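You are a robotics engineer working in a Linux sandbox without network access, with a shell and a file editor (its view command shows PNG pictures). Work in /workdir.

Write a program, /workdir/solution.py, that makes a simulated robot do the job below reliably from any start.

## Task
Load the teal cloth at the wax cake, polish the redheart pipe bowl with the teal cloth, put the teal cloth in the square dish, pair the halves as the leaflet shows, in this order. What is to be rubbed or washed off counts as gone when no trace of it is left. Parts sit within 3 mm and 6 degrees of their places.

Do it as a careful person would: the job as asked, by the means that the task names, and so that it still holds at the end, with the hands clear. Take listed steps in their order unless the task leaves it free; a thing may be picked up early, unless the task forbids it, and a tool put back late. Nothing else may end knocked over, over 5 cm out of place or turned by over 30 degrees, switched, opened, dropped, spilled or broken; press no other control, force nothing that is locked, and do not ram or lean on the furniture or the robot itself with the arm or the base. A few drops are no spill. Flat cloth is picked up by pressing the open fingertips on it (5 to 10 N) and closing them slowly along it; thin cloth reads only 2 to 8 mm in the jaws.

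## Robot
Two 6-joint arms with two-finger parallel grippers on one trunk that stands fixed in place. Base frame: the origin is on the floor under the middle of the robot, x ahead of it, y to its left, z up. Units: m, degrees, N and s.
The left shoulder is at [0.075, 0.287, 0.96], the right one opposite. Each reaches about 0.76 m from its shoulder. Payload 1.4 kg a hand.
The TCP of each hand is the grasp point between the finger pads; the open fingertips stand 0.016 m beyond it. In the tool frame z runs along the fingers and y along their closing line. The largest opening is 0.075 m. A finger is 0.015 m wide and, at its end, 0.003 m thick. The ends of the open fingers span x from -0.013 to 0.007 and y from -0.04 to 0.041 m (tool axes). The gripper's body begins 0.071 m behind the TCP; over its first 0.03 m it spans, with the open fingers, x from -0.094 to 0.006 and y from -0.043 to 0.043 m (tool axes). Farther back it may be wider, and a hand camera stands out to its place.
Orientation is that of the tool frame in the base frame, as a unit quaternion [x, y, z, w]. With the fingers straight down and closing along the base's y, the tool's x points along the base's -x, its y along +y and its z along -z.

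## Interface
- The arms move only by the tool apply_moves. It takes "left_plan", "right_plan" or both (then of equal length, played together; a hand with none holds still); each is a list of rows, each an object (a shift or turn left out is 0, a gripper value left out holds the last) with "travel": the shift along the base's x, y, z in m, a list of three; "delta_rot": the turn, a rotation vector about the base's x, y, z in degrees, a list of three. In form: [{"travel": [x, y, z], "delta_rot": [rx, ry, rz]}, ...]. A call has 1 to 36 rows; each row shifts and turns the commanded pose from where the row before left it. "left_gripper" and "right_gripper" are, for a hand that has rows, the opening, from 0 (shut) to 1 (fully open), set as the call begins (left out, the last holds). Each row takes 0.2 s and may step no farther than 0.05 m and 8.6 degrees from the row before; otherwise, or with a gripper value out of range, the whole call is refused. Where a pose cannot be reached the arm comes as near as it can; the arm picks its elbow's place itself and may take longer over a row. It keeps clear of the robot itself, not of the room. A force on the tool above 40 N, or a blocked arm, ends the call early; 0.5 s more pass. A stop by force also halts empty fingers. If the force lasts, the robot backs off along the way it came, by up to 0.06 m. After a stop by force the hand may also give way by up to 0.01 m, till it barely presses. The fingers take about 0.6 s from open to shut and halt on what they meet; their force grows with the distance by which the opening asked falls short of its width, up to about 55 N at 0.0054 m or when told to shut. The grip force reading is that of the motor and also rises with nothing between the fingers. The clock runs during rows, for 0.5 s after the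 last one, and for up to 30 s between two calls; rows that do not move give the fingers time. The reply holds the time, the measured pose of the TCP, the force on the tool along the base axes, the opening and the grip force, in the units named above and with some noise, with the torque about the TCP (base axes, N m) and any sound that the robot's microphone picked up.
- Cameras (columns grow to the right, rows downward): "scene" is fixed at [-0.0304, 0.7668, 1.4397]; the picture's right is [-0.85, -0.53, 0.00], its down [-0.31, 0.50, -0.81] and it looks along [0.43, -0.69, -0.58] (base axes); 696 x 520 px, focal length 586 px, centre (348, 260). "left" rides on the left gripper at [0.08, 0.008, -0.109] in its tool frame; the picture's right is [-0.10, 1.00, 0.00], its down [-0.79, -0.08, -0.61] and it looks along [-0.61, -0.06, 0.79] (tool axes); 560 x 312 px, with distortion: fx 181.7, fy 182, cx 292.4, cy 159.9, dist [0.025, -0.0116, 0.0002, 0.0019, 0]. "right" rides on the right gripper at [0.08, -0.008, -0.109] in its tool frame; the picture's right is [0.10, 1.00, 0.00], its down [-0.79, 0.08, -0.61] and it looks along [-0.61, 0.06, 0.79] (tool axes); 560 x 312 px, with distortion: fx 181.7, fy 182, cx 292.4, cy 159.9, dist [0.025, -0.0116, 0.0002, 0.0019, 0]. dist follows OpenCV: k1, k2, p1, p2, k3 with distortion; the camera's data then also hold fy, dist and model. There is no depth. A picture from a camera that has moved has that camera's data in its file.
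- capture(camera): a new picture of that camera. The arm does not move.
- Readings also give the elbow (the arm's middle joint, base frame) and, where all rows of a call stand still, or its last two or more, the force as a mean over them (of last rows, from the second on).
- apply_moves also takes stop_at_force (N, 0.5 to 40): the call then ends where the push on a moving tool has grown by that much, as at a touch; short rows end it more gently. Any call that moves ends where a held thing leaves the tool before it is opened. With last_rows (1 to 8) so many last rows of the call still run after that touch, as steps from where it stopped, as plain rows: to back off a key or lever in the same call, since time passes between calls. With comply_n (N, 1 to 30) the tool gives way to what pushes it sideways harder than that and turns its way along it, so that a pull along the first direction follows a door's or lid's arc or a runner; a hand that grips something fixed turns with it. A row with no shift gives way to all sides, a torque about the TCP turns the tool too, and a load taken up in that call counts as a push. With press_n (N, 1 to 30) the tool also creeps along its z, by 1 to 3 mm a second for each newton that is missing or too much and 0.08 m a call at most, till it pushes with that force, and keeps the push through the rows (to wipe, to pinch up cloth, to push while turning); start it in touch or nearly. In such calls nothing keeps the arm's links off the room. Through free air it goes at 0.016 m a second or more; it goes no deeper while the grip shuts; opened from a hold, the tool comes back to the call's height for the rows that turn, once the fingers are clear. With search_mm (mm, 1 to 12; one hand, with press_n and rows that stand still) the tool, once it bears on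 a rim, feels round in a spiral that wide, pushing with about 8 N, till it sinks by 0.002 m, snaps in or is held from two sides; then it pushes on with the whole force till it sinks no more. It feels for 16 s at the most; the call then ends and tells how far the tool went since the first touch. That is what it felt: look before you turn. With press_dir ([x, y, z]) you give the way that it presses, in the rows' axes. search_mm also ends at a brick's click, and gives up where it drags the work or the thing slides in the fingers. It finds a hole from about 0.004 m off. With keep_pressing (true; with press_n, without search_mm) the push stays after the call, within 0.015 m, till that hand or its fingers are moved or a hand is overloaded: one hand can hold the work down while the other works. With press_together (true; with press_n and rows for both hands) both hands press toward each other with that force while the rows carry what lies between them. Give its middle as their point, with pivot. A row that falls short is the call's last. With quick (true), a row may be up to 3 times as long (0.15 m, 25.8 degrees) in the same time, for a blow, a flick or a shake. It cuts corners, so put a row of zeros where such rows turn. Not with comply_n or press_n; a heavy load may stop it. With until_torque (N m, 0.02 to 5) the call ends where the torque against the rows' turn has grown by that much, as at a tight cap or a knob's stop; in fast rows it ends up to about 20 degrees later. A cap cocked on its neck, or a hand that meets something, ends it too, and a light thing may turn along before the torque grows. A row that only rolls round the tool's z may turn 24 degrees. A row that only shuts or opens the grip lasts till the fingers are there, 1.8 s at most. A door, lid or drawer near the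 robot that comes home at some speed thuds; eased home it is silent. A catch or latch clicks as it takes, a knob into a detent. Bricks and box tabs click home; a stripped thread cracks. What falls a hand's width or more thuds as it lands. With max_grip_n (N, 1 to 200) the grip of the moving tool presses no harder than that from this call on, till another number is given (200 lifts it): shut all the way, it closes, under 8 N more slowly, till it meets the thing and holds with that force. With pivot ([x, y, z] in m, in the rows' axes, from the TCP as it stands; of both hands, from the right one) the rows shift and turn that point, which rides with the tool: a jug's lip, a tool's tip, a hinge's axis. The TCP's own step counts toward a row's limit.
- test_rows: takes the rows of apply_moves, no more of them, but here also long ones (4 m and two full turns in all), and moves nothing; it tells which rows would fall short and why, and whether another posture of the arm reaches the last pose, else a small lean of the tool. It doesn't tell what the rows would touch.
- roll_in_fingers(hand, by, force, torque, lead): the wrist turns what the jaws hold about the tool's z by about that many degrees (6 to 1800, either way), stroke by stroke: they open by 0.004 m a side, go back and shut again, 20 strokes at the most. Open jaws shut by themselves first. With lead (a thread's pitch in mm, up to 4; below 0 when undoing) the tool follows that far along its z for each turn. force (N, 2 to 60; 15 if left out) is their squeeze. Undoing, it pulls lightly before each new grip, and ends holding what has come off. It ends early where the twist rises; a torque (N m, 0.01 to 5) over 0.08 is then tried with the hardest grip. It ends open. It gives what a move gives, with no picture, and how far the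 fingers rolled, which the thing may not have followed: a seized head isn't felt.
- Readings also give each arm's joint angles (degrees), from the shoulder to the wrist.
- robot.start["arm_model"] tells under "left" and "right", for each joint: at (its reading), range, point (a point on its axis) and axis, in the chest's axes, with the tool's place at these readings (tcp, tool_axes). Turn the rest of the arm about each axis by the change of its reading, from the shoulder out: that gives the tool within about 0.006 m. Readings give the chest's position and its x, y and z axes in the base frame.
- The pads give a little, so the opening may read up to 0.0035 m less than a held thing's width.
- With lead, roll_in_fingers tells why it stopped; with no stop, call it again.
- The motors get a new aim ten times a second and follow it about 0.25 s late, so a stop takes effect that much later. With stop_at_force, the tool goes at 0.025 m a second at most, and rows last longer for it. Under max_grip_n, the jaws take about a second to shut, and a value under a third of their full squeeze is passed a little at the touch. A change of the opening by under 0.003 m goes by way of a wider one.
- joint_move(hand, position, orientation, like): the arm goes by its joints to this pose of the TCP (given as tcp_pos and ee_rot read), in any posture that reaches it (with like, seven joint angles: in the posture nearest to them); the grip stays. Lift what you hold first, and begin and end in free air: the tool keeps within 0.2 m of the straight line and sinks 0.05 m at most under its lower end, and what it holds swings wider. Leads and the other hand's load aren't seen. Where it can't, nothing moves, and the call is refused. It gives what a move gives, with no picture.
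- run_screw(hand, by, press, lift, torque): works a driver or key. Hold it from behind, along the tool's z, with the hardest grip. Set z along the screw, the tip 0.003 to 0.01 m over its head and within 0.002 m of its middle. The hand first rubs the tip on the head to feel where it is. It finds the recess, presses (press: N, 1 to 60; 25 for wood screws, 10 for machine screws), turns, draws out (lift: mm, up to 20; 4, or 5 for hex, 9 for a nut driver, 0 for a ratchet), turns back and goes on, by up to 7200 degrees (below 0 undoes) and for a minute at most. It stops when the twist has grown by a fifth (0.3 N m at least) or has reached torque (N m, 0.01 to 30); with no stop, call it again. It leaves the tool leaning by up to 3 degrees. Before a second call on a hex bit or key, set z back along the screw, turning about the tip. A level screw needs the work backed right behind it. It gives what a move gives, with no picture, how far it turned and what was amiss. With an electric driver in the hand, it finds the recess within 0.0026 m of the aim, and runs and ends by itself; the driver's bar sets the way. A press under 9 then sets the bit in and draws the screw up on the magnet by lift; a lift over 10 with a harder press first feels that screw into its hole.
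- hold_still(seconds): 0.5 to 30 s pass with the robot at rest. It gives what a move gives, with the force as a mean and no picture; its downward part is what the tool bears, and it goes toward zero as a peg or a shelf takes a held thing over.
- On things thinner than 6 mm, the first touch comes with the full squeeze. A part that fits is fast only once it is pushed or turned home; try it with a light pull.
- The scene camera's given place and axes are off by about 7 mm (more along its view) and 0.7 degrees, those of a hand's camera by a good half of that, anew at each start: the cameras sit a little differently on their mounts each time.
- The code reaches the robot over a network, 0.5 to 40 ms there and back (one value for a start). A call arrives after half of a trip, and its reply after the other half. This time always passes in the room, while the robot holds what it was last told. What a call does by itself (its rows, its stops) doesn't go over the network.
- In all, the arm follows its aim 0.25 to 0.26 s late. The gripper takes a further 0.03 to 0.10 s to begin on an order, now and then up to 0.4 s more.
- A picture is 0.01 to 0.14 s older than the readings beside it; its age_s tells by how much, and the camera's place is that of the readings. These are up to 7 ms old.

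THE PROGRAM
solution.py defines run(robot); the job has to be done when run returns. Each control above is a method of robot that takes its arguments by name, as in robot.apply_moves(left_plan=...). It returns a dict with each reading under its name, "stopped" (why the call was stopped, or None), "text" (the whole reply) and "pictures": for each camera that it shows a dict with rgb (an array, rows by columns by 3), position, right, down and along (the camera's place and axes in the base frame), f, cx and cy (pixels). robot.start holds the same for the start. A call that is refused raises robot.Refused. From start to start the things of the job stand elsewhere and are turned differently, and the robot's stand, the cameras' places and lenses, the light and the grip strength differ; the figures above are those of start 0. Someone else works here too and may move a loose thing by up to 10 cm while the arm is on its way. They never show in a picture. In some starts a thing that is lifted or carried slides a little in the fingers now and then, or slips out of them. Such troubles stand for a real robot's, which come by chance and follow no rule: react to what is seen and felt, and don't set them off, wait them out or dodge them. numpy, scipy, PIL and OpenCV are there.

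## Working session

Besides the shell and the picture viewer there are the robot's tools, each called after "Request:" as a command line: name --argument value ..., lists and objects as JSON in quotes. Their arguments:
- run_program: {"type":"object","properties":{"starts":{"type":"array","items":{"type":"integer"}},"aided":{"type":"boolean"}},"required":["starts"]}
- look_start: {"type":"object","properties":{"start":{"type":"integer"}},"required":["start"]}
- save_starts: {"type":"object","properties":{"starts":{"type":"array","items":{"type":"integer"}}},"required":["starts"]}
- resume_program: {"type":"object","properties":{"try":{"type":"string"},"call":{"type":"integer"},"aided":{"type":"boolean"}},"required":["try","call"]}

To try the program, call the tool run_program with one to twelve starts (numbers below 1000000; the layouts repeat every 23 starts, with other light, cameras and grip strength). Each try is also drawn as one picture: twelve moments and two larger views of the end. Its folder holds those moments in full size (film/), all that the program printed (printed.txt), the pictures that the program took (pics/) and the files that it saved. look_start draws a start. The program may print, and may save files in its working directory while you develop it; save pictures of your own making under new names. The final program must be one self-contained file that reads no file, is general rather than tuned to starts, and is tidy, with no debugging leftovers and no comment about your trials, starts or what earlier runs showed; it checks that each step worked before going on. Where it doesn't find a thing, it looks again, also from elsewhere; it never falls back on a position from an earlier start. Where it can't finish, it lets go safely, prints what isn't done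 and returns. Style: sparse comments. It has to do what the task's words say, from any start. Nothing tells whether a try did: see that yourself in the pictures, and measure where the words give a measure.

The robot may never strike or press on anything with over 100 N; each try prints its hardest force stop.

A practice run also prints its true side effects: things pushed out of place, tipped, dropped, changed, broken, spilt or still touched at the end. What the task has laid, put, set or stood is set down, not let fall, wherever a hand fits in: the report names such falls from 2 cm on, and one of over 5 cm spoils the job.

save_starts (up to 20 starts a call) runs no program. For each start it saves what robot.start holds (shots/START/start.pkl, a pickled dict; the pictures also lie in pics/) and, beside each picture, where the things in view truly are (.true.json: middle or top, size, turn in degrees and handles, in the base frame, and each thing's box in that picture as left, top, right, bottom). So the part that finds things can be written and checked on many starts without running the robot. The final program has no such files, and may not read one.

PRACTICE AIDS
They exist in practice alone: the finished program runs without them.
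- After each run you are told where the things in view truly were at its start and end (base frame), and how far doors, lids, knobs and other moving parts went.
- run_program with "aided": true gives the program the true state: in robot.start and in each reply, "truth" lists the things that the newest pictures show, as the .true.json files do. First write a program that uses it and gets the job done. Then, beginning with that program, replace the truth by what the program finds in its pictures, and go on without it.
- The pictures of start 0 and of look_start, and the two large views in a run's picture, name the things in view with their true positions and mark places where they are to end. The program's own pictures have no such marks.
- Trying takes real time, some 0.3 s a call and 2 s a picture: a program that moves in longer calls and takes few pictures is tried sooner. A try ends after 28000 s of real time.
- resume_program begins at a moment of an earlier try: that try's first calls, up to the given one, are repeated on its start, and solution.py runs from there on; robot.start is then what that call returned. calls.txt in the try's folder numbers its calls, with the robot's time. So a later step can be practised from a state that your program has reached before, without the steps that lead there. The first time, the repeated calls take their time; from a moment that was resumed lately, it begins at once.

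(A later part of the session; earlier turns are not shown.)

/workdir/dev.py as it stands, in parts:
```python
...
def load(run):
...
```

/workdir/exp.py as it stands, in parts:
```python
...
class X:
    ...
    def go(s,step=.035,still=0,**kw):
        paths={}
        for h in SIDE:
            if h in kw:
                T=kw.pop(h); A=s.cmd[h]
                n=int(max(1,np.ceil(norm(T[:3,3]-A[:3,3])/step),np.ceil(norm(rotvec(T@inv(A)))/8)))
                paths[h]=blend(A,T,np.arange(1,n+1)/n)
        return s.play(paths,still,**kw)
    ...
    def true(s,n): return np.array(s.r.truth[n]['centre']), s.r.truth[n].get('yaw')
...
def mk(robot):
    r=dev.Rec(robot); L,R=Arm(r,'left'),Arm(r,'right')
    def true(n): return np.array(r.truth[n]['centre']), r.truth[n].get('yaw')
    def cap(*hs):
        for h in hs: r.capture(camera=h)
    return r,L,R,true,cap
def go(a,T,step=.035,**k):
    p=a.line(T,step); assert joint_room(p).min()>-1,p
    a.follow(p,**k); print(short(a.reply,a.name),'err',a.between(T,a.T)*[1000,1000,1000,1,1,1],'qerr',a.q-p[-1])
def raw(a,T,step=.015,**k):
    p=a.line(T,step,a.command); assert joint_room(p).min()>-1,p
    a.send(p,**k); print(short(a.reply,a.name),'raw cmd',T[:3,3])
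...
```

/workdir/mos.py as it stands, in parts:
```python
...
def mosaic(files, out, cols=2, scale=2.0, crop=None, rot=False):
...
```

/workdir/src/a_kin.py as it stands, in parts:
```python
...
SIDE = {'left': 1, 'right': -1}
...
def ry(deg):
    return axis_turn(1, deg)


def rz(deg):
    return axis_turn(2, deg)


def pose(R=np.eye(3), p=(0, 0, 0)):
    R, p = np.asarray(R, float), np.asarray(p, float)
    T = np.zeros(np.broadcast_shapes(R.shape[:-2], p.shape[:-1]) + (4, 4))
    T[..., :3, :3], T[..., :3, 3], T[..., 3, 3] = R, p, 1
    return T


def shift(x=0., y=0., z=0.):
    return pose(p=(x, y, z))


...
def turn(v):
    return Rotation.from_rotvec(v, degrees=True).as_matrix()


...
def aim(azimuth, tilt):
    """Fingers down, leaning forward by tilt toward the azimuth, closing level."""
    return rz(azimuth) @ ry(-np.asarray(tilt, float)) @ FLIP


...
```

```bash
cd /workdir && cat src/b_shapes.py src/c_view.py src/d_arms.py
```

```text
from a_kin import *
from scipy.spatial import ConvexHull


class Solid:
    """A convex body with its face planes and its edges."""

    def __init__(self, points):
        points = np.asarray(points, float)
        hull = ConvexHull(points)
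        self.points = points[hull.vertices]
        self.planes = hull.equations[np.unique(hull.equations.round(5) + 0., axis=0, return_index=True)[1]]
        on = np.abs(self.points @ self.planes[:, :3].T + self.planes[:, 3]) < 1e-6
        self.edges = []
        for i in range(len(on)):
            for j in range(i):
                faces = np.flatnonzero(on[i] & on[j])
                if len(faces) == 2:
                    self.edges.append([self.points[i], self.points[j], *self.planes[faces, :3]])

    def distance(self, P):
        return (P @ self.planes[:, :3].T + self.planes[:, 3]).max(-1)

    def hides(self, eye, P, grow=0.):
        """Whether the body lies between the eye and the points."""
        a = self.planes[:, :3] @ eye + self.planes[:, 3] - grow
        b = P @ self.planes[:, :3].T + self.planes[:, 3] - grow
        with np.errstate(divide='ignore', invalid='ignore'):
            t = a / (a - b)
        enter = np.where(a > 0, np.where(b > 0, 2, t), 0).max(-1)
        leave = np.where((a <= 0) & (b > 0), t, 1).min(-1)
        return enter < leave


def box(x, y, z):
    return Solid([(a, b, c) for a in x for b in y for c in z])


def outline(points, normal):
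    return [[a, b, normal, normal] for a, b in zip(points, np.roll(points, -1, 0))]


def rectangle(x, y, z):
    return np.array([(x[0], y[0], z), (x[1], y[0], z), (x[1], y[1], z), (x[0], y[1], z)])


class Shape:
    """Solids, the edges to look for, and lumps that only hide things."""

    def __init__(self, solids, marks=(), lumps=()):
        self.solids, self.lumps = list(solids), list(lumps)
        self.points = np.vstack([s.points for s in solids])
        self.edges = np.array([e for s in solids for e in s.edges] + list(marks))
        self.is_mark = np.arange(len(self.edges)) >= len(self.edges) - len(marks)
        self.middle = (self.points.min(0) + self.points.max(0)) / 2


UP = np.array([0., 0., 1.])
SLOPE = 15.


def make_parts(L=0.045, W=0.026, high=0.035, total=0.045, hole_x=-0.008, hole_r=0.008):
    fall = np.tan(np.radians(SLOPE))
    seat = pose(ry(SLOPE), (0, 0, high - fall * L / 2))
    cut = [(-L / 2, high), (L / 2, high - fall * L)]
    sides = (-W / 2, W / 2)
    a = np.radians(np.arange(0, 360, 30))
    hole = np.column_stack([hole_x + hole_r * np.cos(a), hole_r * np.sin(a), 0 * a])
    hole[:, 2] = seat[2, 3] - fall * hole[:, 0]
    bowl = Shape([Solid([(x, y, z) for x, z in cut + [(-L / 2, 0), (L / 2, 0)] for y in sides])],
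                 outline(hole, seat[:3, 2]), [box((0.004, 0.017), (-0.018, 0.018), (0.004, 0.017))])
    wedge = [(x, y, z) for x, z in cut + [(-L / 2, total), (L / 2, total)] for y in sides]
    stud = box((0.007, 0.020), (-0.018, 0.018), (0.029, 0.042))
    stem = Shape([Solid(apply(inv(seat), wedge))], (), [Solid(apply(inv(seat), stud.points))])
    return bowl, stem, seat


BOWL, STEM, SEAT = make_parts()
WAX = Shape([box((-0.025, 0.025), (-0.0375, 0.0375), (0, 0.03))])
from b_shapes import *


class View:
    """One picture with its camera model. T is the camera's pose in the base frame."""

    def __init__(self, picture):
        self.rgb = np.ascontiguousarray(picture['rgb'], np.float32)
        u, _, vt = np.linalg.svd(np.column_stack([picture['right'], picture['down'], picture['along']]))
        self.T = pose(u @ vt, picture['position'])
        self.f = np.array([picture['f'], picture.get('fy', picture['f'])])
        self.c = np.array([picture['cx'], picture['cy']]) - 0.5
        self.dist = np.asarray(picture.get('dist', np.zeros(5)), float)
        self.size = np.array(self.rgb.shape[1::-1])
        self.hidden = np.zeros(self.rgb.shape[:2], bool)
        self.tone = np.sqrt(self.rgb + 10) * 20

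    def pixels(self, P):
        """Pixels of points given in the camera's frame."""
        k1, k2, p1, p2, _ = self.dist
        depth = np.maximum(P[..., 2], 1e-3)
        x, y = np.clip(P[..., 0] / depth, -2.2, 2.2), np.clip(P[..., 1] / depth, -2.2, 2.2)
        r2 = np.minimum(x * x + y * y, 3.6)
        k = 1 + k1 * r2 + k2 * r2 * r2
        return np.stack([x * k + 2 * p1 * x * y + p2 * (r2 + 2 * x * x),
                         y * k + p1 * (r2 + 2 * y * y) + 2 * p2 * x * y], -1) * self.f + self.c

    def project(self, P):
        return self.pixels(apply(inv(self.T), P))

    def rays(self, uv):
        uv = np.asarray(uv, float)
        P = np.concatenate([(uv - self.c) / self.f, np.ones(uv.shape[:-1] + (1,))], -1)
        for _ in range(5):
            P[..., :2] += (uv - self.pixels(P)) / self.f
        return P

    def on_level(self, uv, z):
        d = self.rays(uv) @ self.T[:3, :3].T
        return self.T[:3, 3] + d * (z - self.T[2, 3]) / np.minimum(d[..., 2:], -1e-3)

    def shows(self, uv, border=3):
        inside = ((uv > border) & (uv < self.size - 1 - border)).all(-1)
        u, v = np.moveaxis(np.clip(np.rint(uv), 0, self.size - 1).astype(int), -1, 0)
        return inside & ~self.hidden[v, u]

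    def sample(self, image, uv):
        flat = uv.reshape(len(uv), -1, 2).astype(np.float32)
        out = cv2.remap(image, flat, None, cv2.INTER_CUBIC, borderMode=cv2.BORDER_REPLICATE)
        return out.reshape(uv.shape[:-1] + image.shape[2:])


def edge_points(view, shape, T, blockers=(), spacing=2.):
    """Visible points along a shape's edges, with their pixels and normals. Poses are in the camera's frame."""
    eye = inv(T)[:3, 3]
    A, B, n1, n2 = np.moveaxis(shape.edges, 1, 0)
    front1, front2 = ((eye - A) * n1).sum(1) > 0, ((eye - A) * n2).sum(1) > 0
    length = norm(view.pixels(apply(T, A)) - view.pixels(apply(T, B)))
    trim = np.where(shape.is_mark & (length < 9), 0, 1.5)
    count = np.where(front1 | front2, np.clip(np.rint((length - 2 * trim) / spacing), 1, 90), 0).astype(int)
    edge = np.repeat(np.arange(len(A)), count)
    s = (np.arange(len(edge)) - np.repeat(np.cumsum(count) - count, count) + 0.5) / count[edge]
    s = 0.5 + (s - 0.5) * np.maximum(1 - 2 * trim / np.maximum(length, 1e-3), 0)[edge]
    X = A[edge] + s[:, None] * (B - A)[edge]
    P = apply(T, X)
    uv = view.pixels(P)
    along = view.pixels(apply(T, X + 1e-3 * (B - A)[edge])) - uv
    along /= norm(along)[:, None] + 1e-12
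    keep = view.shows(uv) & (P[:, 2] > 0.02)
    for solid in shape.lumps:
        keep &= ~solid.hides(eye, X)
    if len(shape.solids) > 1:
        for solid in shape.solids:
            keep &= ~solid.hides(eye, X, -2e-4)
    for solid, Tb, grow in blockers:
        back = inv(Tb)
        keep &= ~solid.hides(back[:3, 3], apply(back, P), grow)
    rim = (front1 != front2)[edge]
    near = (norm(uv[:, None] - uv) < 2.6) & (edge[:, None] != edge) & (np.abs(along @ along.T) > 0.93) & keep
    keep &= rim | ~near.any(1) | (trim == 0)[edge]
    return X[keep], uv[keep], np.column_stack([-along[:, 1], along[:, 0]])[keep], edge[keep]


def find_steps(view, uv, normal, edge, reach):
    """Offset along each normal to the colour step nearby, and that step's strength."""
    t = np.arange(-reach - 3, reach + 3.01, 0.5)
    along = np.column_stack([normal[:, 1], -normal[:, 0]])
    grid = uv[:, None, None] + t[:, None, None] * normal[:, None, None] + np.array([-0.6, 0.6])[:, None] * along[:, None, None]
    profile = view.sample(view.tone, grid).mean(2)
    slope = ndimage.gaussian_filter1d(profile, 1.3, axis=1, order=1, mode='nearest') * 2
    index = np.arange(len(uv))
    mates = (edge[:, None] == edge) * np.exp(-0.5 * ((index[:, None] - index) / 1.2) ** 2)
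    slope = np.einsum('ij,jkc->ikc', mates / mates.sum(1, keepdims=True), slope)
    g = norm(slope)
    peak = np.zeros(g.shape, bool)
    peak[:, 1:-1] = (g[:, 1:-1] >= g[:, :-2]) & (g[:, 1:-1] > g[:, 2:])
    score = np.where(peak & (np.abs(t) <= reach), g / (g + 12) * np.exp(-0.5 * (t / reach) ** 2), 0)
    k = np.clip(score.argmax(1), 1, len(t) - 2)
    a, b, c = g[index, k - 1], g[index, k], g[index, k + 1]
    offset = t[k] + 0.25 * np.clip((c - a) / np.maximum(2 * b - a - c, 1e-6), -1, 1)
    return offset, np.where(score.max(1) > 0, b, 0)
from c_view import *

# How far a joint's command leads its reading while it moves down and up.
LAG = np.array([[-0.55, -2.1, -1.9, -0.9, -0.85, -0.95], [0.45, 1.7, 0.75, 1.5, 0.9, 1.0]])
OPEN = 0.075


class Trouble(Exception):
    pass


class Arm:
    def __init__(self, robot, name):
        self.robot, self.name, self.side = robot, name, SIDE[name]
        self.read(robot.start)
        self.command = self.T
        self.lag = LAG.copy()
        self.synced = True

    def read(self, reply):
        self.reply = reply
        self.T = pose(Rotation.from_quat(reply[self.name + '_ee_rot']).as_matrix(), reply[self.name + '_tcp_pos'])
        self.gap = reply[self.name + '_finger_gap']
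        self.force = np.array(reply[self.name + '_contact_force'])
        j, s = reply[self.name + '_joint angles'], self.side
        q = np.array([-s * j[0], j[1], j[3], j[4], s * (j[5] - 90), s * j[6]])
        # The pose is read more finely than the joints are.
        weight = np.array([1e4, 1e4, 1e4, 14, 14, 14])
        J = np.vstack([self.jacobian(q) * weight[:, None], np.eye(6) * 25])
        self.q = q + np.linalg.lstsq(J, np.r_[self.between(fk(s, q), self.T) * weight, np.zeros(6)], rcond=None)[0]
        self.T = fk(s, self.q)

    @staticmethod
    def between(A, B):
        return np.concatenate([B[..., :3, 3] - A[:3, 3], rotvec(B[..., :3, :3] @ A[:3, :3].T)], -1)

    def jacobian(self, q):
        return self.between(fk(self.side, q), fk(self.side, q + 0.01 * np.eye(6))).T / 0.01

    @property
    def q_command(self):
        return ik(self.side, self.command)

    def rows(self, poses):
        rows = []
        for T in poses:
            step = self.between(self.command, T)
            n = int(max(1, np.ceil(norm(step[:3]) / 0.049), np.ceil(norm(step[3:]) / 8.5)))
            rows += [{'travel': (step[:3] / n).tolist(), 'delta_rot': (step[3:] / n).tolist()}] * n
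            self.command = T
        return rows

    def send(self, joints=(), rest=0, opening=None, **options):
        """Command these joint angles row by row. False where the call was cut short."""
        joints = np.clip(np.reshape(joints, (-1, 6)), Q_LOW - 3, Q_HIGH + 3)
        rows = self.rows(fk(self.side, joints)) + [{}] * rest
        if opening is not None:
            options[self.name + '_gripper'] = float(np.clip(opening / OPEN, 0, 1))
        for i in range(0, len(rows), 36):
            self.read(self.robot.apply_moves(**{self.name + '_plan': rows[i:i + 36]}, **options))
            if self.reply['stopped'] or 'out of reach' in self.reply['text']:
                self.synced = False
                self.command = self.T
                return False
        return True

    def lead(self, path):
        """Commands that make the joints follow the path in spite of their friction."""
        q, command, out = self.q.copy(), self.q_command, []
        for goal in path:
            command = np.where(goal > q + 0.06, goal + self.lag[1], np.where(goal < q - 0.06, goal + self.lag[0], command))
            q = np.where(np.abs(goal - q) > 0.06, goal, q)
            out.append(command)
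        return np.array(out)

    def follow(self, path, **options):
        return self.send(self.lead(path), **options)

    def line(self, goal, step=0.035, start=None):
        A = self.T if start is None else start
        gap = self.between(A, goal)
        n = int(max(1, np.ceil(norm(gap[:3]) / step), np.ceil(norm(gap[3:]) / 7.5)))
        s = np.arange(1, n + 1) / n
        if n > 1 or norm(gap[:3]) > 0.012:
            s = np.r_[s[:-1], 1 - 0.25 / n, 1]
        return ik(self.side, blend(A, goal, s))

    def jump(self, q):
        T = fk(self.side, q)
        self.read(self.robot.joint_move(hand=self.name, position=T[:3, 3].tolist(),
                                        orientation=Rotation.from_matrix(T[:3, :3]).as_quat().tolist()))
        self.command, self.synced = T, True
```

```bash
cd /workdir && cat dev.py exp.py show.py mos.py truth.py solution.py; ls runs 2>/dev/null; ls -d */
```

```text
import pickle, time, os, glob, json, sys
import numpy as np
class Rec:
    """dev-only proxy that logs calls and replies"""
    def __init__(s, robot):
        s.r=robot; s.start=robot.start; s.Refused=robot.Refused; s.log=[('start',{},s.strip(robot.start))]; s.truth={}
        s.note(robot.start)
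    def note(s,r):
        for t in r.get('truth',[]):
            if 'centre' in t: s.truth[t['name']]=t
    def strip(s,r):
        r=dict(r); r['pictures']={c:{k:v for k,v in p.items() if k!='rgb'} for c,p in r.get('pictures',{}).items()}
        return r
    def __getattr__(s,name):
        def f(**kw):
            try: r=getattr(s.r,name)(**kw)
            except s.Refused as e:
                s.log.append((name,kw,{'refused':str(e)})); raise
            s.log.append((name,kw,s.strip(r))); s.note(r)
            s.save()
            return r
        return f
    def save(s): pickle.dump(s.log,open('log.pkl','wb'))
def load(run):
    import cv2
    d=sorted(glob.glob(f'/workdir/runs/{run}*'))[0]
    log=pickle.load(open(d+'/log.pkl','rb'))
    files=sorted(glob.glob(d+'/pics/*.png'),key=lambda f:int(os.path.basename(f).split('_')[0]))
    first=[f for f in files if os.path.basename(f).startswith('000')]; rest=[f for f in files if f not in first]
    k=0
    for i,(n,kw,r) in enumerate(log):
        for c,p in r.get('pictures',{}).items():
            if i==0: p['file']=[f for f in first if c in os.path.basename(f)][0] if first else None
            else:
                p['file']=rest[k]; k+=1; assert c in p['file'],(i,c,p['file'])
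    return log
def pic(p):
    import cv2
    return dict(p,rgb=cv2.imread(p['file'])[...,::-1].copy())
import sys; sys.path[:0]=['/workdir','/workdir/src']
from a_kin import *
import dev
np.set_printoptions(precision=2,suppress=True,linewidth=200)
class X:
    def __init__(s,robot):
        s.r=dev.Rec(robot); s.last=robot.start
        s.cmd={h:s.T(h) for h in SIDE}
    def T(s,h): return pose(Rotation.from_quat(s.last[h+'_ee_rot']).as_matrix(),s.last[h+'_tcp_pos'])
    def q(s,h): return ik(SIDE[h],s.T(h))
    def play(s,paths,still=0,**kw):
        n=max(len(p) for p in paths.values())
        rows={}
        for h,p in paths.items():
            rs=[]
            for T in p:
                rs.append({'travel':(T[:3,3]-s.cmd[h][:3,3]).tolist(),'delta_rot':rotvec(T[:3,:3]@s.cmd[h][:3,:3].T).tolist()}); s.cmd[h]=T
            rows[h+'_plan']=rs+[{}]*(n+still-len(rs))
        for i in range(0,n+still,36):
            s.last=s.r.apply_moves(**{k:v[i:i+36] for k,v in rows.items()},**kw)
        return s.last
    def go(s,step=.035,still=0,**kw):
        paths={}
        for h in SIDE:
            if h in kw:
                T=kw.pop(h); A=s.cmd[h]
                n=int(max(1,np.ceil(norm(T[:3,3]-A[:3,3])/step),np.ceil(norm(rotvec(T@inv(A)))/8)))
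                paths[h]=blend(A,T,np.arange(1,n+1)/n)
        return s.play(paths,still,**kw)
    def cap(s,*hs):
        for h in hs: s.r.capture(camera=h)
    def true(s,n): return np.array(s.r.truth[n]['centre']), s.r.truth[n].get('yaw')
def P(x,y,z,az,ti): return pose(aim(az,ti),(x,y,z))
def short(r,h): return f"t {r['t']} {h[0]} p {r[h+'_tcp_pos']} F {r[h+'_contact_force']} gap {r[h+'_finger_gap']} g {r[h+'_finger_force']} {r['stopped'] or ''} "+' | '.join(l for l in r['text'].split('\n') if not l.split(':')[0].endswith(('pos','rot','force','torque','gap','elbow','position','axes','angles','z of')) and not l.startswith('t:'))
def jm(x,h,T):
    x.last=x.r.joint_move(hand=h,position=T[:3,3].tolist(),orientation=Rotation.from_matrix(T[:3,:3]).as_quat().tolist()); x.cmd[h]=T
    print('jm',short(x.last,h),'lag',ik(SIDE[h],T)-x.q(h))
from d_arms import *
def mk(robot):
    r=dev.Rec(robot); L,R=Arm(r,'left'),Arm(r,'right')
    def true(n): return np.array(r.truth[n]['centre']), r.truth[n].get('yaw')
    def cap(*hs):
        for h in hs: r.capture(camera=h)
    return r,L,R,true,cap
def go(a,T,step=.035,**k):
    p=a.line(T,step); assert joint_room(p).min()>-1,p
    a.follow(p,**k); print(short(a.reply,a.name),'err',a.between(T,a.T)*[1000,1000,1000,1,1,1],'qerr',a.q-p[-1])
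def raw(a,T,step=.015,**k):
    p=a.line(T,step,a.command); assert joint_room(p).min()>-1,p
    a.send(p,**k); print(short(a.reply,a.name),'raw cmd',T[:3,3])
def pinch(R,c,cap):
    go(R,P(c[0],c[1],.82,4,12),opening=.045); go(R,P(c[0],c[1],.765,4,12),.02)
    raw(R,shift(z=-.022)@R.command,.01)
    R.send(rest=10,opening=0,max_grip_n=7); R.send(rest=3,opening=0,max_grip_n=200); print(short(R.reply,'right'))
    go(R,P(c[0],c[1],.85,4,12),.02)
import sys, dev, mos
# show.py RUN cam idx(list or all) cols scale crop
run,cam,idx,cols,scale=sys.argv[1:6]
l=[p['file'] for n,k,r in dev.load(run)[1:] for c,p in r.get('pictures',{}).items() if c in cam.split(',')]
if idx!='all': l=[l[i] for i in eval(idx)]
crop=eval(sys.argv[6]) if len(sys.argv)>6 else None
mos.mosaic(l,sys.argv[7] if len(sys.argv)>7 else 'v/a.jpg',int(cols),float(scale),crop,cam!='scene'); print(len(l))
import sys, cv2, numpy as np, glob
def mosaic(files, out, cols=2, scale=2.0, crop=None, rot=False):
    ims=[]
    for f in files:
        im=cv2.imread(f) if isinstance(f,str) else f
        if crop: im=im[crop[1]:crop[3],crop[0]:crop[2]]
        im=cv2.resize(im,None,fx=scale,fy=scale,interpolation=cv2.INTER_CUBIC if scale>1 else cv2.INTER_AREA)
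        if rot: im=np.ascontiguousarray(im[::-1,::-1])
        if isinstance(f,str): cv2.putText(im,f.split('/')[-1][:-4],(4,16),0,.55,(0,0,255),1,cv2.LINE_AA)
        ims.append(im)
    h=max(i.shape[0] for i in ims); w=max(i.shape[1] for i in ims)
    ims=[np.pad(i,((0,h-i.shape[0]),(0,w-i.shape[1]),(0,0))) for i in ims]
    while len(ims)%cols: ims.append(np.zeros_like(ims[0]))
    cv2.imwrite(out,np.vstack([np.hstack(ims[i:i+cols]) for i in range(0,len(ims),cols)]),[1,92])
if __name__=='__main__':
    d,ids,cols,scale=sys.argv[1:5]
    d=glob.glob(f'runs/{d}*')[0]
    crop=eval(sys.argv[5]) if len(sys.argv)>5 else None
    fs=[glob.glob(f'{d}/pics/{int(i):03d}_*.png')[0] for i in ids.split(',')]
    mosaic(fs,'v/a.jpg',int(cols),float(scale),crop,len(sys.argv)>6)
import json, pickle, numpy as np
def load(s):
    T={}
    for c in ['scene','left','right']:
        for t in json.load(open(f'shots/{s}/pics/000_{c}.true.json'))['things']:
            if 'centre' in t: T[t['name']]=t
            elif t['name'] not in T: T[t['name']]=dict(t,centre=t['top'])
    return T, pickle.load(open(f'shots/{s}/start.pkl','rb'))
import sys; sys.path[:0]=['/workdir']
from exp import *
def run(robot):
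    r,L,R,true,cap=mk(robot)
    L.jump(ik(1,P(.30,.30,.92,0,0))); R.jump(ik(-1,P(.30,-.25,.92,0,0))); cap('left','right','scene')
    c,_=true('teal cloth'); w,wy=true('wax cake'); b,by=true('redheart pipe bowl')
    az=wrap(by+180); B=pose(rz(by),(b[0],b[1],.74)); G=pose(aim(180,10),(-.003,0,.022))
    go(R,shift(z=.05)@B@G); cap('right'); go(R,B@G,.02); cap('right')
    R.send(rest=5,opening=0,max_grip_n=20); print(short(R.reply,'right')); cap('right')
    go(R,shift(z=.09)@B@G); cap('right')
    B=pose(rz(-70),(.33,.06,.74))
    go(R,shift(z=.09)@B@G); go(R,shift(z=.02)@B@G); cap('right')
    go(L,P(.31,.21,.87,-70,35)); cap('left'); go(L,P(.24,.17,.87,-45,35)); cap('left');  go(L,P(.30,.25,.87,-70,35))
    go(R,shift(z=-.003)@B@G,.01); R.send(rest=3,opening=.06); go(R,shift(z=.09)@B@G); cap('right')
    b,by=true('redheart pipe bowl'); B=pose(rz(by),(b[0],b[1],.74)); print(b,by)
    pinch(R,c,cap)
    go(R,P(w[0],w[1],.85,wy+90-180,5)); go(R,P(w[0],w[1],.792,wy-90,5),.02); T=shift(z=-.017)@R.command; raw(R,T)
    for i in range(3):
        for s in (1,-1): raw(R,T@shift(s*.03))
    raw(R,T); go(R,P(w[0],w[1],.86,20,5)); cap('right')
    go(R,P(.36,-.1,.87,20,5))
    G=pose(aim(0,38),(-.018,0,.018))
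    go(L,shift(z=.06)@B@G); cap('left'); go(L,B@G,.02); cap('left'); L.send(rest=5,opening=0); print(short(L.reply,'left')); raw(L,shift(z=-.02)@L.command); cap('left')
    K=pose(ry(35)@aim(90,5),(.017,0,.041))
    go(R,shift(z=.05)@B@shift(.04)@K); cap('right','left','scene')
    go(R,shift(z=.006)@B@K,.015); cap('right','left','scene')
003_start0
004_start0
004_start11
004_start14
005_start9
006_start9
007_start0
__pycache__/
pics/
runs/
shots/
src/
start0/
v/
```

View /workdir/start0/pics/000_scene.png

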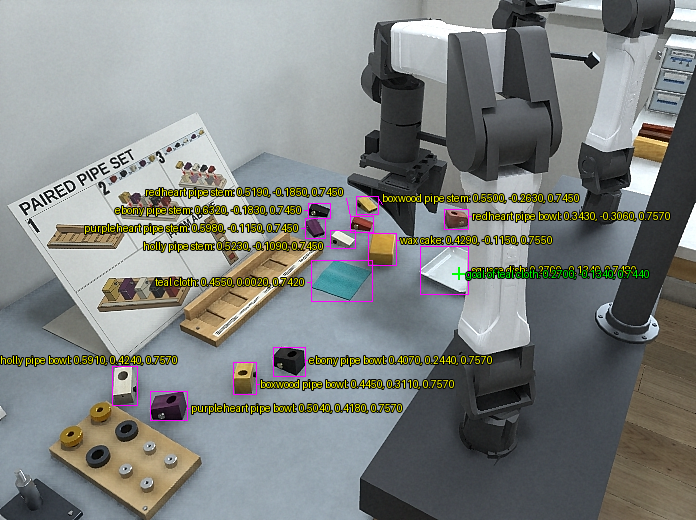

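```bash
cd /workdir && cat runs/007_start0/printed.txt | tail -20; tail -15 runs/007_start0/calls.txt | cut -c1-200; python3 -c "
import json
for t in json.load(open('shots/0/pics/000_scene.true.json'))['things']: print(t)
"; python3 show.py 007 left,right "[-7,-6,-5,-4,-3,-2,-1]" 3 1.0
```

```text
t 39.6 r p [0.4621, 0.009, 0.7577] F [-2.7, -1.4, 9.3] gap 0.0047 g 5.8  
t 41.6 r p [0.4555, 0.0013, 0.8523] F [0.3, 0.6, -4.1] gap 0.0034 g 54.8   err [ 0.53 -0.66  2.26  0.53 -0.16  0.04] qerr [-0.21 -0.73  0.86 -0.6   0.37  0.18]
t 44.5 r p [0.4279, -0.1161, 0.8512] F [9.5, 5.4, -0.9] gap 0.0032 g 54.7   err [-1.11 -1.06  1.13 -0.19 -0.1   1.07] qerr [ 0.01 -0.33  0.24 -0.03 -0.21  1.06]
t 45.8 r p [0.4262, -0.116, 0.7912] F [-0.2, 0.4, 3.1] gap 0.0032 g 55.1   err [-2.79 -1.   -0.82 -0.39  0.66  0.63] qerr [ 0.07  0.18 -0.12  0.65 -0.11  0.56]
t 47.2 r p [0.4284, -0.1149, 0.7875] F [-2.9, -0.2, 11.2] gap 0.0032 g 55.1   raw cmd [ 0.42 -0.12  0.76]
t 48.3 r p [0.426, -0.095, 0.7872] F [-4.0, -5.8, 12.1] gap 0.0032 g 54.8   raw cmd [ 0.41 -0.09  0.76]
t 50.0 r p [0.4454, -0.13, 0.7878] F [-1.6, 2.4, 8.3] gap 0.0032 g 54.8   raw cmd [ 0.44 -0.15  0.76]
t 51.5 r p [0.4323, -0.0924, 0.7869] F [-4.0, -5.0, 10.4] gap 0.0032 g 55.1   raw cmd [ 0.41 -0.09  0.76]
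t 53.3 r p [0.447, -0.1286, 0.7877] F [-0.6, 2.6, 8.7] gap 0.0032 g 55.0   raw cmd [ 0.44 -0.15  0.76]
t 54.8 r p [0.4334, -0.0909, 0.7873] F [-3.1, -3.7, 9.5] gap 0.0032 g 54.7   raw cmd [ 0.41 -0.09  0.76]
t 56.5 r p [0.449, -0.1293, 0.7875] F [-0.1, 2.5, 7.5] gap 0.0032 g 54.8   raw cmd [ 0.44 -0.15  0.76]
t 57.7 r p [0.447, -0.1214, 0.787] F [0.1, -4.7, 10.8] gap 0.0032 g 54.8   raw cmd [ 0.42 -0.12  0.76]
t 61.0 r p [0.431, -0.1147, 0.8628] F [0.3, -0.4, -4.7] gap 0.0032 g 55.1   err [ 1.96  0.24  2.82  0.14 -0.36 -1.31] qerr [-0.16 -0.12 -0.48  0.23 -0.13 -1.15]
t 62.4 r p [0.3599, -0.0987, 0.8714] F [9.0, 3.6, -1.3] gap 0.0032 g 55.2   err [-0.13  1.33  1.43  0.18 -0.18 -0.66] qerr [ 0.1  -0.21 -0.04  0.02 -0.01 -0.77]
t 64.1 l p [0.3223, 0.0827, 0.8138] F [-5.8, 4.7, 2.3] gap 0.0751 g 0.1   err [-2.22 -1.07 -4.17  0.53  0.45 -0.46] qerr [-0.45  0.86 -0.16  0.01  0.17 -0.13]
t 65.5 l p [0.3115, 0.0906, 0.7617] F [-1.4, 1.1, 3.6] gap 0.0747 g 0.1 stopped in row 4 (left hand): the force on the tool passed its limit at 40 N (the readings are from after the stop); the commanded pose is now the measured one stops so far: 1, the hardest at 40 N | stopped in row 4 (left hand): the force on the tool passed its limit at 40 N (the readings are from after the stop); the commanded pose is now the measured one err [-13.09   6.84   3.73   1.91   3.26   0.21] qerr [-0.22 -2.26 -0.16  6.02  0.09  0.47]
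t 67.5 l p [0.3123, 0.0909, 0.7621] F [0.8, -1.4, 1.3] gap 0.0241 g 55.3  stops so far: 1, the hardest at 40 N
t 68.6 l p [0.3216, 0.0823, 0.7597] F [-4.6, 3.2, 14.2] gap 0.0241 g 55.3  stops so far: 1, the hardest at 40 N raw cmd [0.31 0.09 0.74]
t 70.5 r p [0.3504, 0.0082, 0.8194] F [1.2, -1.6, 2.7] gap 0.0032 g 54.9  stops so far: 1, the hardest at 40 N err [ -1.01  -5.56 -11.59  -1.97   1.47   0.6 ] qerr [-0.26  2.31 -1.55  2.2  -0.63  1.21]
t 72.2 r p [0.3277, 0.0325, 0.7901] F [-4.6, -10.5, 12.5] gap 0.0032 g 55.0  stops so far: 1, the hardest at 40 N err [ -9.41 -18.64   3.16  -2.85   5.25   0.15] qerr [-1.49  0.36 -1.48  7.85  1.34  1.6 ]
45 64.1 s apply_moves
46 64.1 s capture
47 65.5 s apply_moves
48 65.5 s capture
49 67.5 s apply_moves
50 68.6 s apply_moves
51 68.6 s capture
52 70.5 s apply_moves
53 70.6 s capture
54 70.6 s capture
55 70.6 s capture
56 72.2 s apply_moves
57 72.2 s capture
58 72.2 s capture
59 72.3 s capture
{'name': 'teal cloth', 'centre': [0.455, 0.002, 0.742], 'corners': [[0.417, -0.05, 0.742], [0.501, -0.044, 0.742], [0.492, 0.055, 0.742], [0.408, 0.049, 0.742]], 'top_z': 0.745, 'own_corners': [[0.408, 0.049, 0.742], [0.417, -0.05, 0.742], [0.501, -0.044, 0.742], [0.492, 0.055, 0.742]], 'lies_open': 1.0, 'box': [311, 260, 372, 301]}
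{'name': 'wax cake', 'centre': [0.429, -0.115, 0.755], 'size': [0.05, 0.075, 0.03], 'yaw': 23.0, 'tilt': 0, 'foot_top_z': [0.74, 0.77], 'box': [368, 233, 396, 265]}
{'name': 'redheart pipe bowl', 'centre': [0.343, -0.306, 0.757], 'size': [0.045, 0.034, 0.035], 'yaw': -136.0, 'tilt': 0, 'foot_top_z': [0.74, 0.775], 'box': [444, 209, 468, 229]}
{'name': 'square dish', 'top': [0.27, -0.134, 0.744], 'size': [0.11, 0.09], 'yaw': -99.0}
{'name': 'boxwood pipe bowl', 'centre': [0.445, 0.311, 0.757], 'size': [0.045, 0.034, 0.035], 'yaw': -57.0, 'tilt': 0, 'foot_top_z': [0.74, 0.775], 'box': [233, 362, 256, 394]}
{'name': 'boxwood pipe stem', 'centre': [0.55, -0.263, 0.745], 'size': [0.045, 0.034, 0.022], 'yaw': -21.0, 'tilt': 15, 'foot_top_z': [0.728, 0.761], 'box': [356, 196, 378, 214]}
{'name': 'purpleheart pipe bowl', 'centre': [0.504, 0.418, 0.757], 'size': [0.045, 0.034, 0.035], 'yaw': 29.0, 'tilt': 0, 'foot_top_z': [0.74, 0.775], 'box': [150, 391, 187, 420]}
{'name': 'purpleheart pipe stem', 'centre': [0.598, -0.115, 0.745], 'size': [0.045, 0.034, 0.022], 'yaw': -29.0, 'tilt': 15, 'foot_top_z': [0.728, 0.761], 'box': [305, 218, 325, 238]}
{'name': 'holly pipe bowl', 'centre': [0.591, 0.424, 0.757], 'size': [0.045, 0.034, 0.035], 'yaw': 133.0, 'tilt': 0, 'foot_top_z': [0.74, 0.775], 'box': [112, 366, 137, 405]}
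{'name': 'holly pipe stem', 'centre': [0.523, -0.109, 0.745], 'size': [0.045, 0.034, 0.022], 'yaw': 5.0, 'tilt': 15, 'foot_top_z': [0.728, 0.761], 'box': [330, 230, 355, 248]}
{'name': 'ebony pipe bowl', 'centre': [0.407, 0.244, 0.757], 'size': [0.045, 0.034, 0.035], 'yaw': 2.0, 'tilt': 0, 'foot_top_z': [0.74, 0.775], 'box': [273, 347, 305, 376]}
{'name': 'ebony pipe stem', 'centre': [0.632, -0.183, 0.745], 'size': [0.045, 0.034, 0.022], 'yaw': 20.0, 'tilt': 15, 'foot_top_z': [0.728, 0.761], 'box': [308, 203, 330, 218]}
{'name': 'redheart pipe stem', 'centre': [0.519, -0.185, 0.745], 'size': [0.045, 0.034, 0.022], 'yaw': 17.0, 'tilt': 15, 'foot_top_z': [0.728, 0.761], 'box': [350, 216, 373, 232]}
{'name': 'square dish', 'centre': [0.27, -0.134, 0.748], 'size': [0.125, 0.105, 0.016], 'yaw': -99.0, 'tilt': 0, 'foot_top_z': [0.74, 0.756], 'box': [420, 246, 468, 294]}
7
```

View /workdir/v/a.jpg

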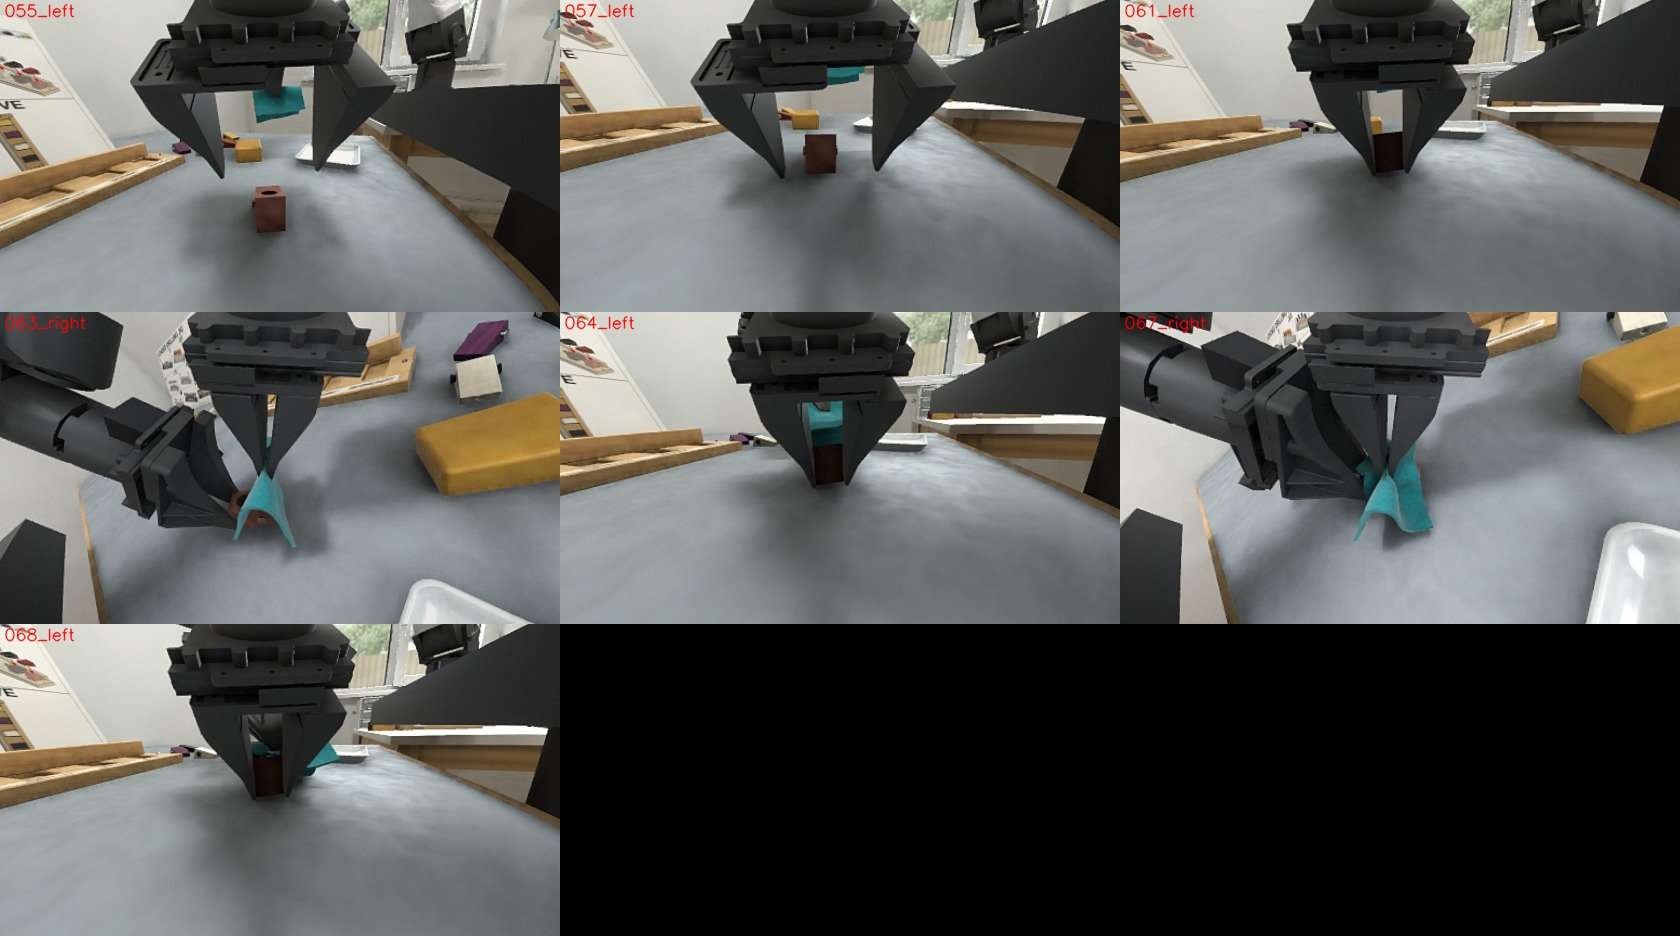

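```bash
cd /workdir && ls runs/007_start0 runs/007_start0/film runs/007_start0/pics | head -90
```

```text
runs/007_start0:
calls.txt
film
film.png
log.pkl
pics
printed.txt
solution.py

runs/007_start0/film:
00_0s.png
01_3s.png
02_16s.png
03_23s.png
04_31s.png
05_39s.png
06_50s.png
07_57s.png
08_62s.png
09_67s.png
10_72s.png
11_72s.png

runs/007_start0/pics:
000_left.json
000_left.png
000_right.json
000_right.png
000_scene.json
000_scene.png
003_left.json
003_left.png
004_right.json
004_right.png
005_scene.json
005_scene.png
007_right.json
007_right.png
009_right.json
009_right.png
012_right.json
012_right.png
014_right.json
014_right.png
018_right.json
018_right.png
020_left.json
020_left.png
022_left.json
022_left.png
028_right.json
028_right.png
051_right.json
051_right.png
055_left.json
055_left.png
057_left.json
057_left.png
061_left.json
061_left.png
063_right.json
063_right.png
064_left.json
064_left.png
065_scene.json
065_scene.png
067_right.json
067_right.png
068_left.json
068_left.png
069_scene.json
069_scene.png
```

```bash
cd /workdir && python3 -c "
import mos
mos.mosaic(['runs/007_start0/film/09_67s.png','runs/007_start0/pics/069_scene.png'],'v/a.jpg',2,1.3)
import cv2; print(cv2.imread('runs/007_start0/film/09_67s.png').shape)"
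```

```text
(400, 640, 3)
```

View /workdir/v/a.jpg

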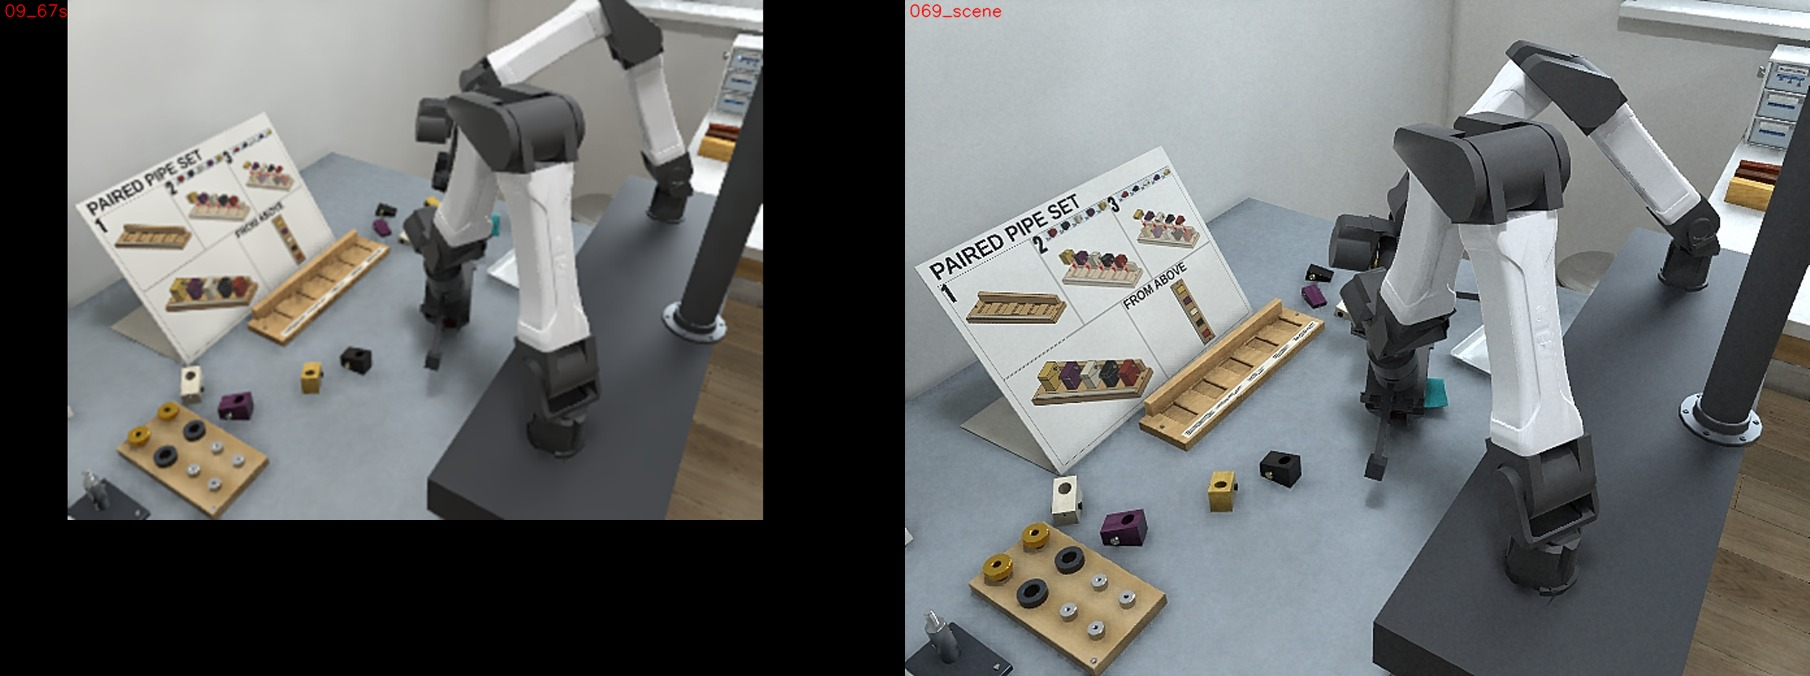

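```bash
cd /workdir && cat > t7.py <<'E'
from exp import *
log=dev.load('007')
for i in (45,47,49,50):
    n,kw,r=log[i]
    print(i,n,{k:(v if 'plan' not in k else [np.round(x.get('travel',[0,0,0]),4).tolist()+np.round(x.get('delta_rot',[0,0,0]),1).tolist() for x in v]) for k,v in kw.items()})
    print(r['left_joint angles'],r['left_tcp_pos'],r['left_elbow'],r['left_wrist_torque'])
print(log[47][2]['text'])
m=log[0][2]['arm_model']['left']
for j in m['joints'] if 'joints' in m else m: print(j)
E
python3 t7.py
```

```text
45 apply_moves {'left_plan': [[-0.0037, -0.0334, -0.0249, 1.1, 1.6, 1.8], [0.0045, -0.0325, -0.0101, -0.4, -0.5, 0.1], [0.0213, -0.0392, 0.0021, -1.4, -3.0, 0.1], [0.0041, -0.0344, -0.0103, -0.7, -0.4, 0.1], [0.003, -0.0256, -0.0078, -0.5, -0.3, 0.1], [0.001, -0.0085, -0.0026, -0.2, -0.1, 0.0]]}
[32.9, 11.6, 0.0, 138.5, -1.6, 68.7, -30.4] [0.3223, 0.0827, 0.8138] [0.121, 0.2599, 1.2191] [0.01, 0.12, -0.11]
47 apply_moves {'left_plan': [[-0.0145, 0.0143, -0.0347, 1.7, 2.6, 0.7], [-0.0028, -0.0029, -0.0174, -1.4, 0.6, -0.7], [0.0002, 0.0006, -0.0138, -0.1, -0.2, 0.1], [-0.0001, 0.0, -0.0046, -0.0, -0.1, 0.0]]}
[32.7, 21.6, 0.0, 141.7, -11.8, 68.6, -29.8] [0.3115, 0.0906, 0.7617] [0.1588, 0.2371, 1.2048] [0.21, -0.31, 0.14]
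49 apply_moves {'left_plan': [[0, 0, 0, 0, 0, 0], [0, 0, 0, 0, 0, 0], [0, 0, 0, 0, 0, 0], [0, 0, 0, 0, 0, 0], [0, 0, 0, 0, 0, 0]], 'left_gripper': 0.0}
[32.6, 21.6, 0.0, 141.7, -11.9, 68.7, -29.8] [0.3123, 0.0909, 0.7621] [0.1588, 0.2371, 1.2048] [0.05, 0.02, 0.02]
50 apply_moves {'left_plan': [[-0.0, 0.0, -0.01, 0.0, 0.0, 0.0], [0.0, -0.0, -0.0075, -0.0, -0.0, 0.0], [-0.0, 0.0, -0.0025, 0.0, 0.0, 0.0]]}
[32.6, 23.4, 0.0, 141.7, -16.8, 67.9, -29.8] [0.3216, 0.0823, 0.7597] [0.1651, 0.2331, 1.2021] [0.13, -0.05, 0.05]
t: 65.5
left_tcp_pos: [0.3115, 0.0906, 0.7617]
left_ee_rot: [0.533, 0.791, -0.186, 0.237]
left_contact_force: [-1.4, 1.1, 3.6]
left_wrist_torque: [0.21, -0.31, 0.14]
left_finger_gap: 0.0747
left_finger_force: 0.1
left_joint angles: [32.7, 21.6, 0.0, 141.7, -11.8, 68.6, -29.8]
left_elbow: [0.1588, 0.2371, 1.2048]
right_tcp_pos: [0.3602, -0.0987, 0.871]
right_ee_rot: [-0.166, 0.985, 0.008, 0.046]
right_contact_force: [-0.2, 0.5, -0.1]
right_wrist_torque: [0.02, 0.02, -0.01]
right_finger_gap: 0.0032
right_finger_force: 54.9
right_joint angles: [32.7, 27.8, 0.0, 94.2, 52.8, 91.1, 13.6]
right_elbow: [0.18, -0.2229, 1.194]
left joints allow a turn about the tool's z of: [90.0, -160.0]
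chest position: [0.0, 0.0, 0.9601]
chest axes: [[1.0, 0.0, 0.0002], [0.0, 1.0, 0.0], [-0.0002, 0.0, 1.0]]
stops so far: 1, the hardest at 40 N
stopped in row 4 (left hand): the force on the tool passed its limit at 40 N (the readings are from after the stop); the commanded pose is now the measured one
at
range
point
axis
slides
tcp
tool_axes
```

```bash
cd /workdir && cat >> exp.py <<'E'
def cmd_at(run,call):
    log=dev.load(run); rd=lambda r,h: pose(Rotation.from_quat(r[h+'_ee_rot']).as_matrix(),r[h+'_tcp_pos'])
    c={h:rd(log[0][2],h) for h in SIDE}
    for n,kw,r in log[1:call+1]:
        if 'refused' in r: continue
        if n=='joint_move': c[kw['hand']]=pose(Rotation.from_quat(kw['orientation']).as_matrix(),kw['position'])
        if n=='apply_moves':
            for h in SIDE:
                if h+'_plan' not in kw: continue
                for x in kw[h+'_plan']: c[h]=pose(turn(x.get('delta_rot',[0,0,0]))@c[h][:3,:3],c[h][:3,3]+x.get('travel',[0,0,0]))
                if r['stopped']: c[h]=rd(r,h)
    return c
E
cat > solution.py <<'E'
import sys; sys.path[:0]=['/workdir']
from exp import *
def run(robot):
    r,L,R,true,cap=mk(robot)
    c=cmd_at('007',59); L.command=c['left']; R.command=c['right']
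    B=pose(rz(-62),(.34,.054,.74))
    K=pose(ry(35)@aim(90,5),(.017,0,.041))
    def look():
        go(R,shift(z=.04)@B@shift(.02)@K); go(R,B@shift(.06,-.03,.06)@K); cap('right','left'); print(true('redheart pipe bowl'))
    look()
    for k in range(3):
        go(R,shift(z=.03)@B@K,.015); go(R,shift(z=.008)@B@K,.006); T=shift(z=-.022)@R.command; raw(R,T,.005); cap('right','left')
        d=B[:3,1]
        for i in range(4):
            for s in (1,-1): raw(R,shift(*(d*s*.018))@T)
        raw(R,T); cap('right','left')
        look()
E
```

```text
(no output)
```

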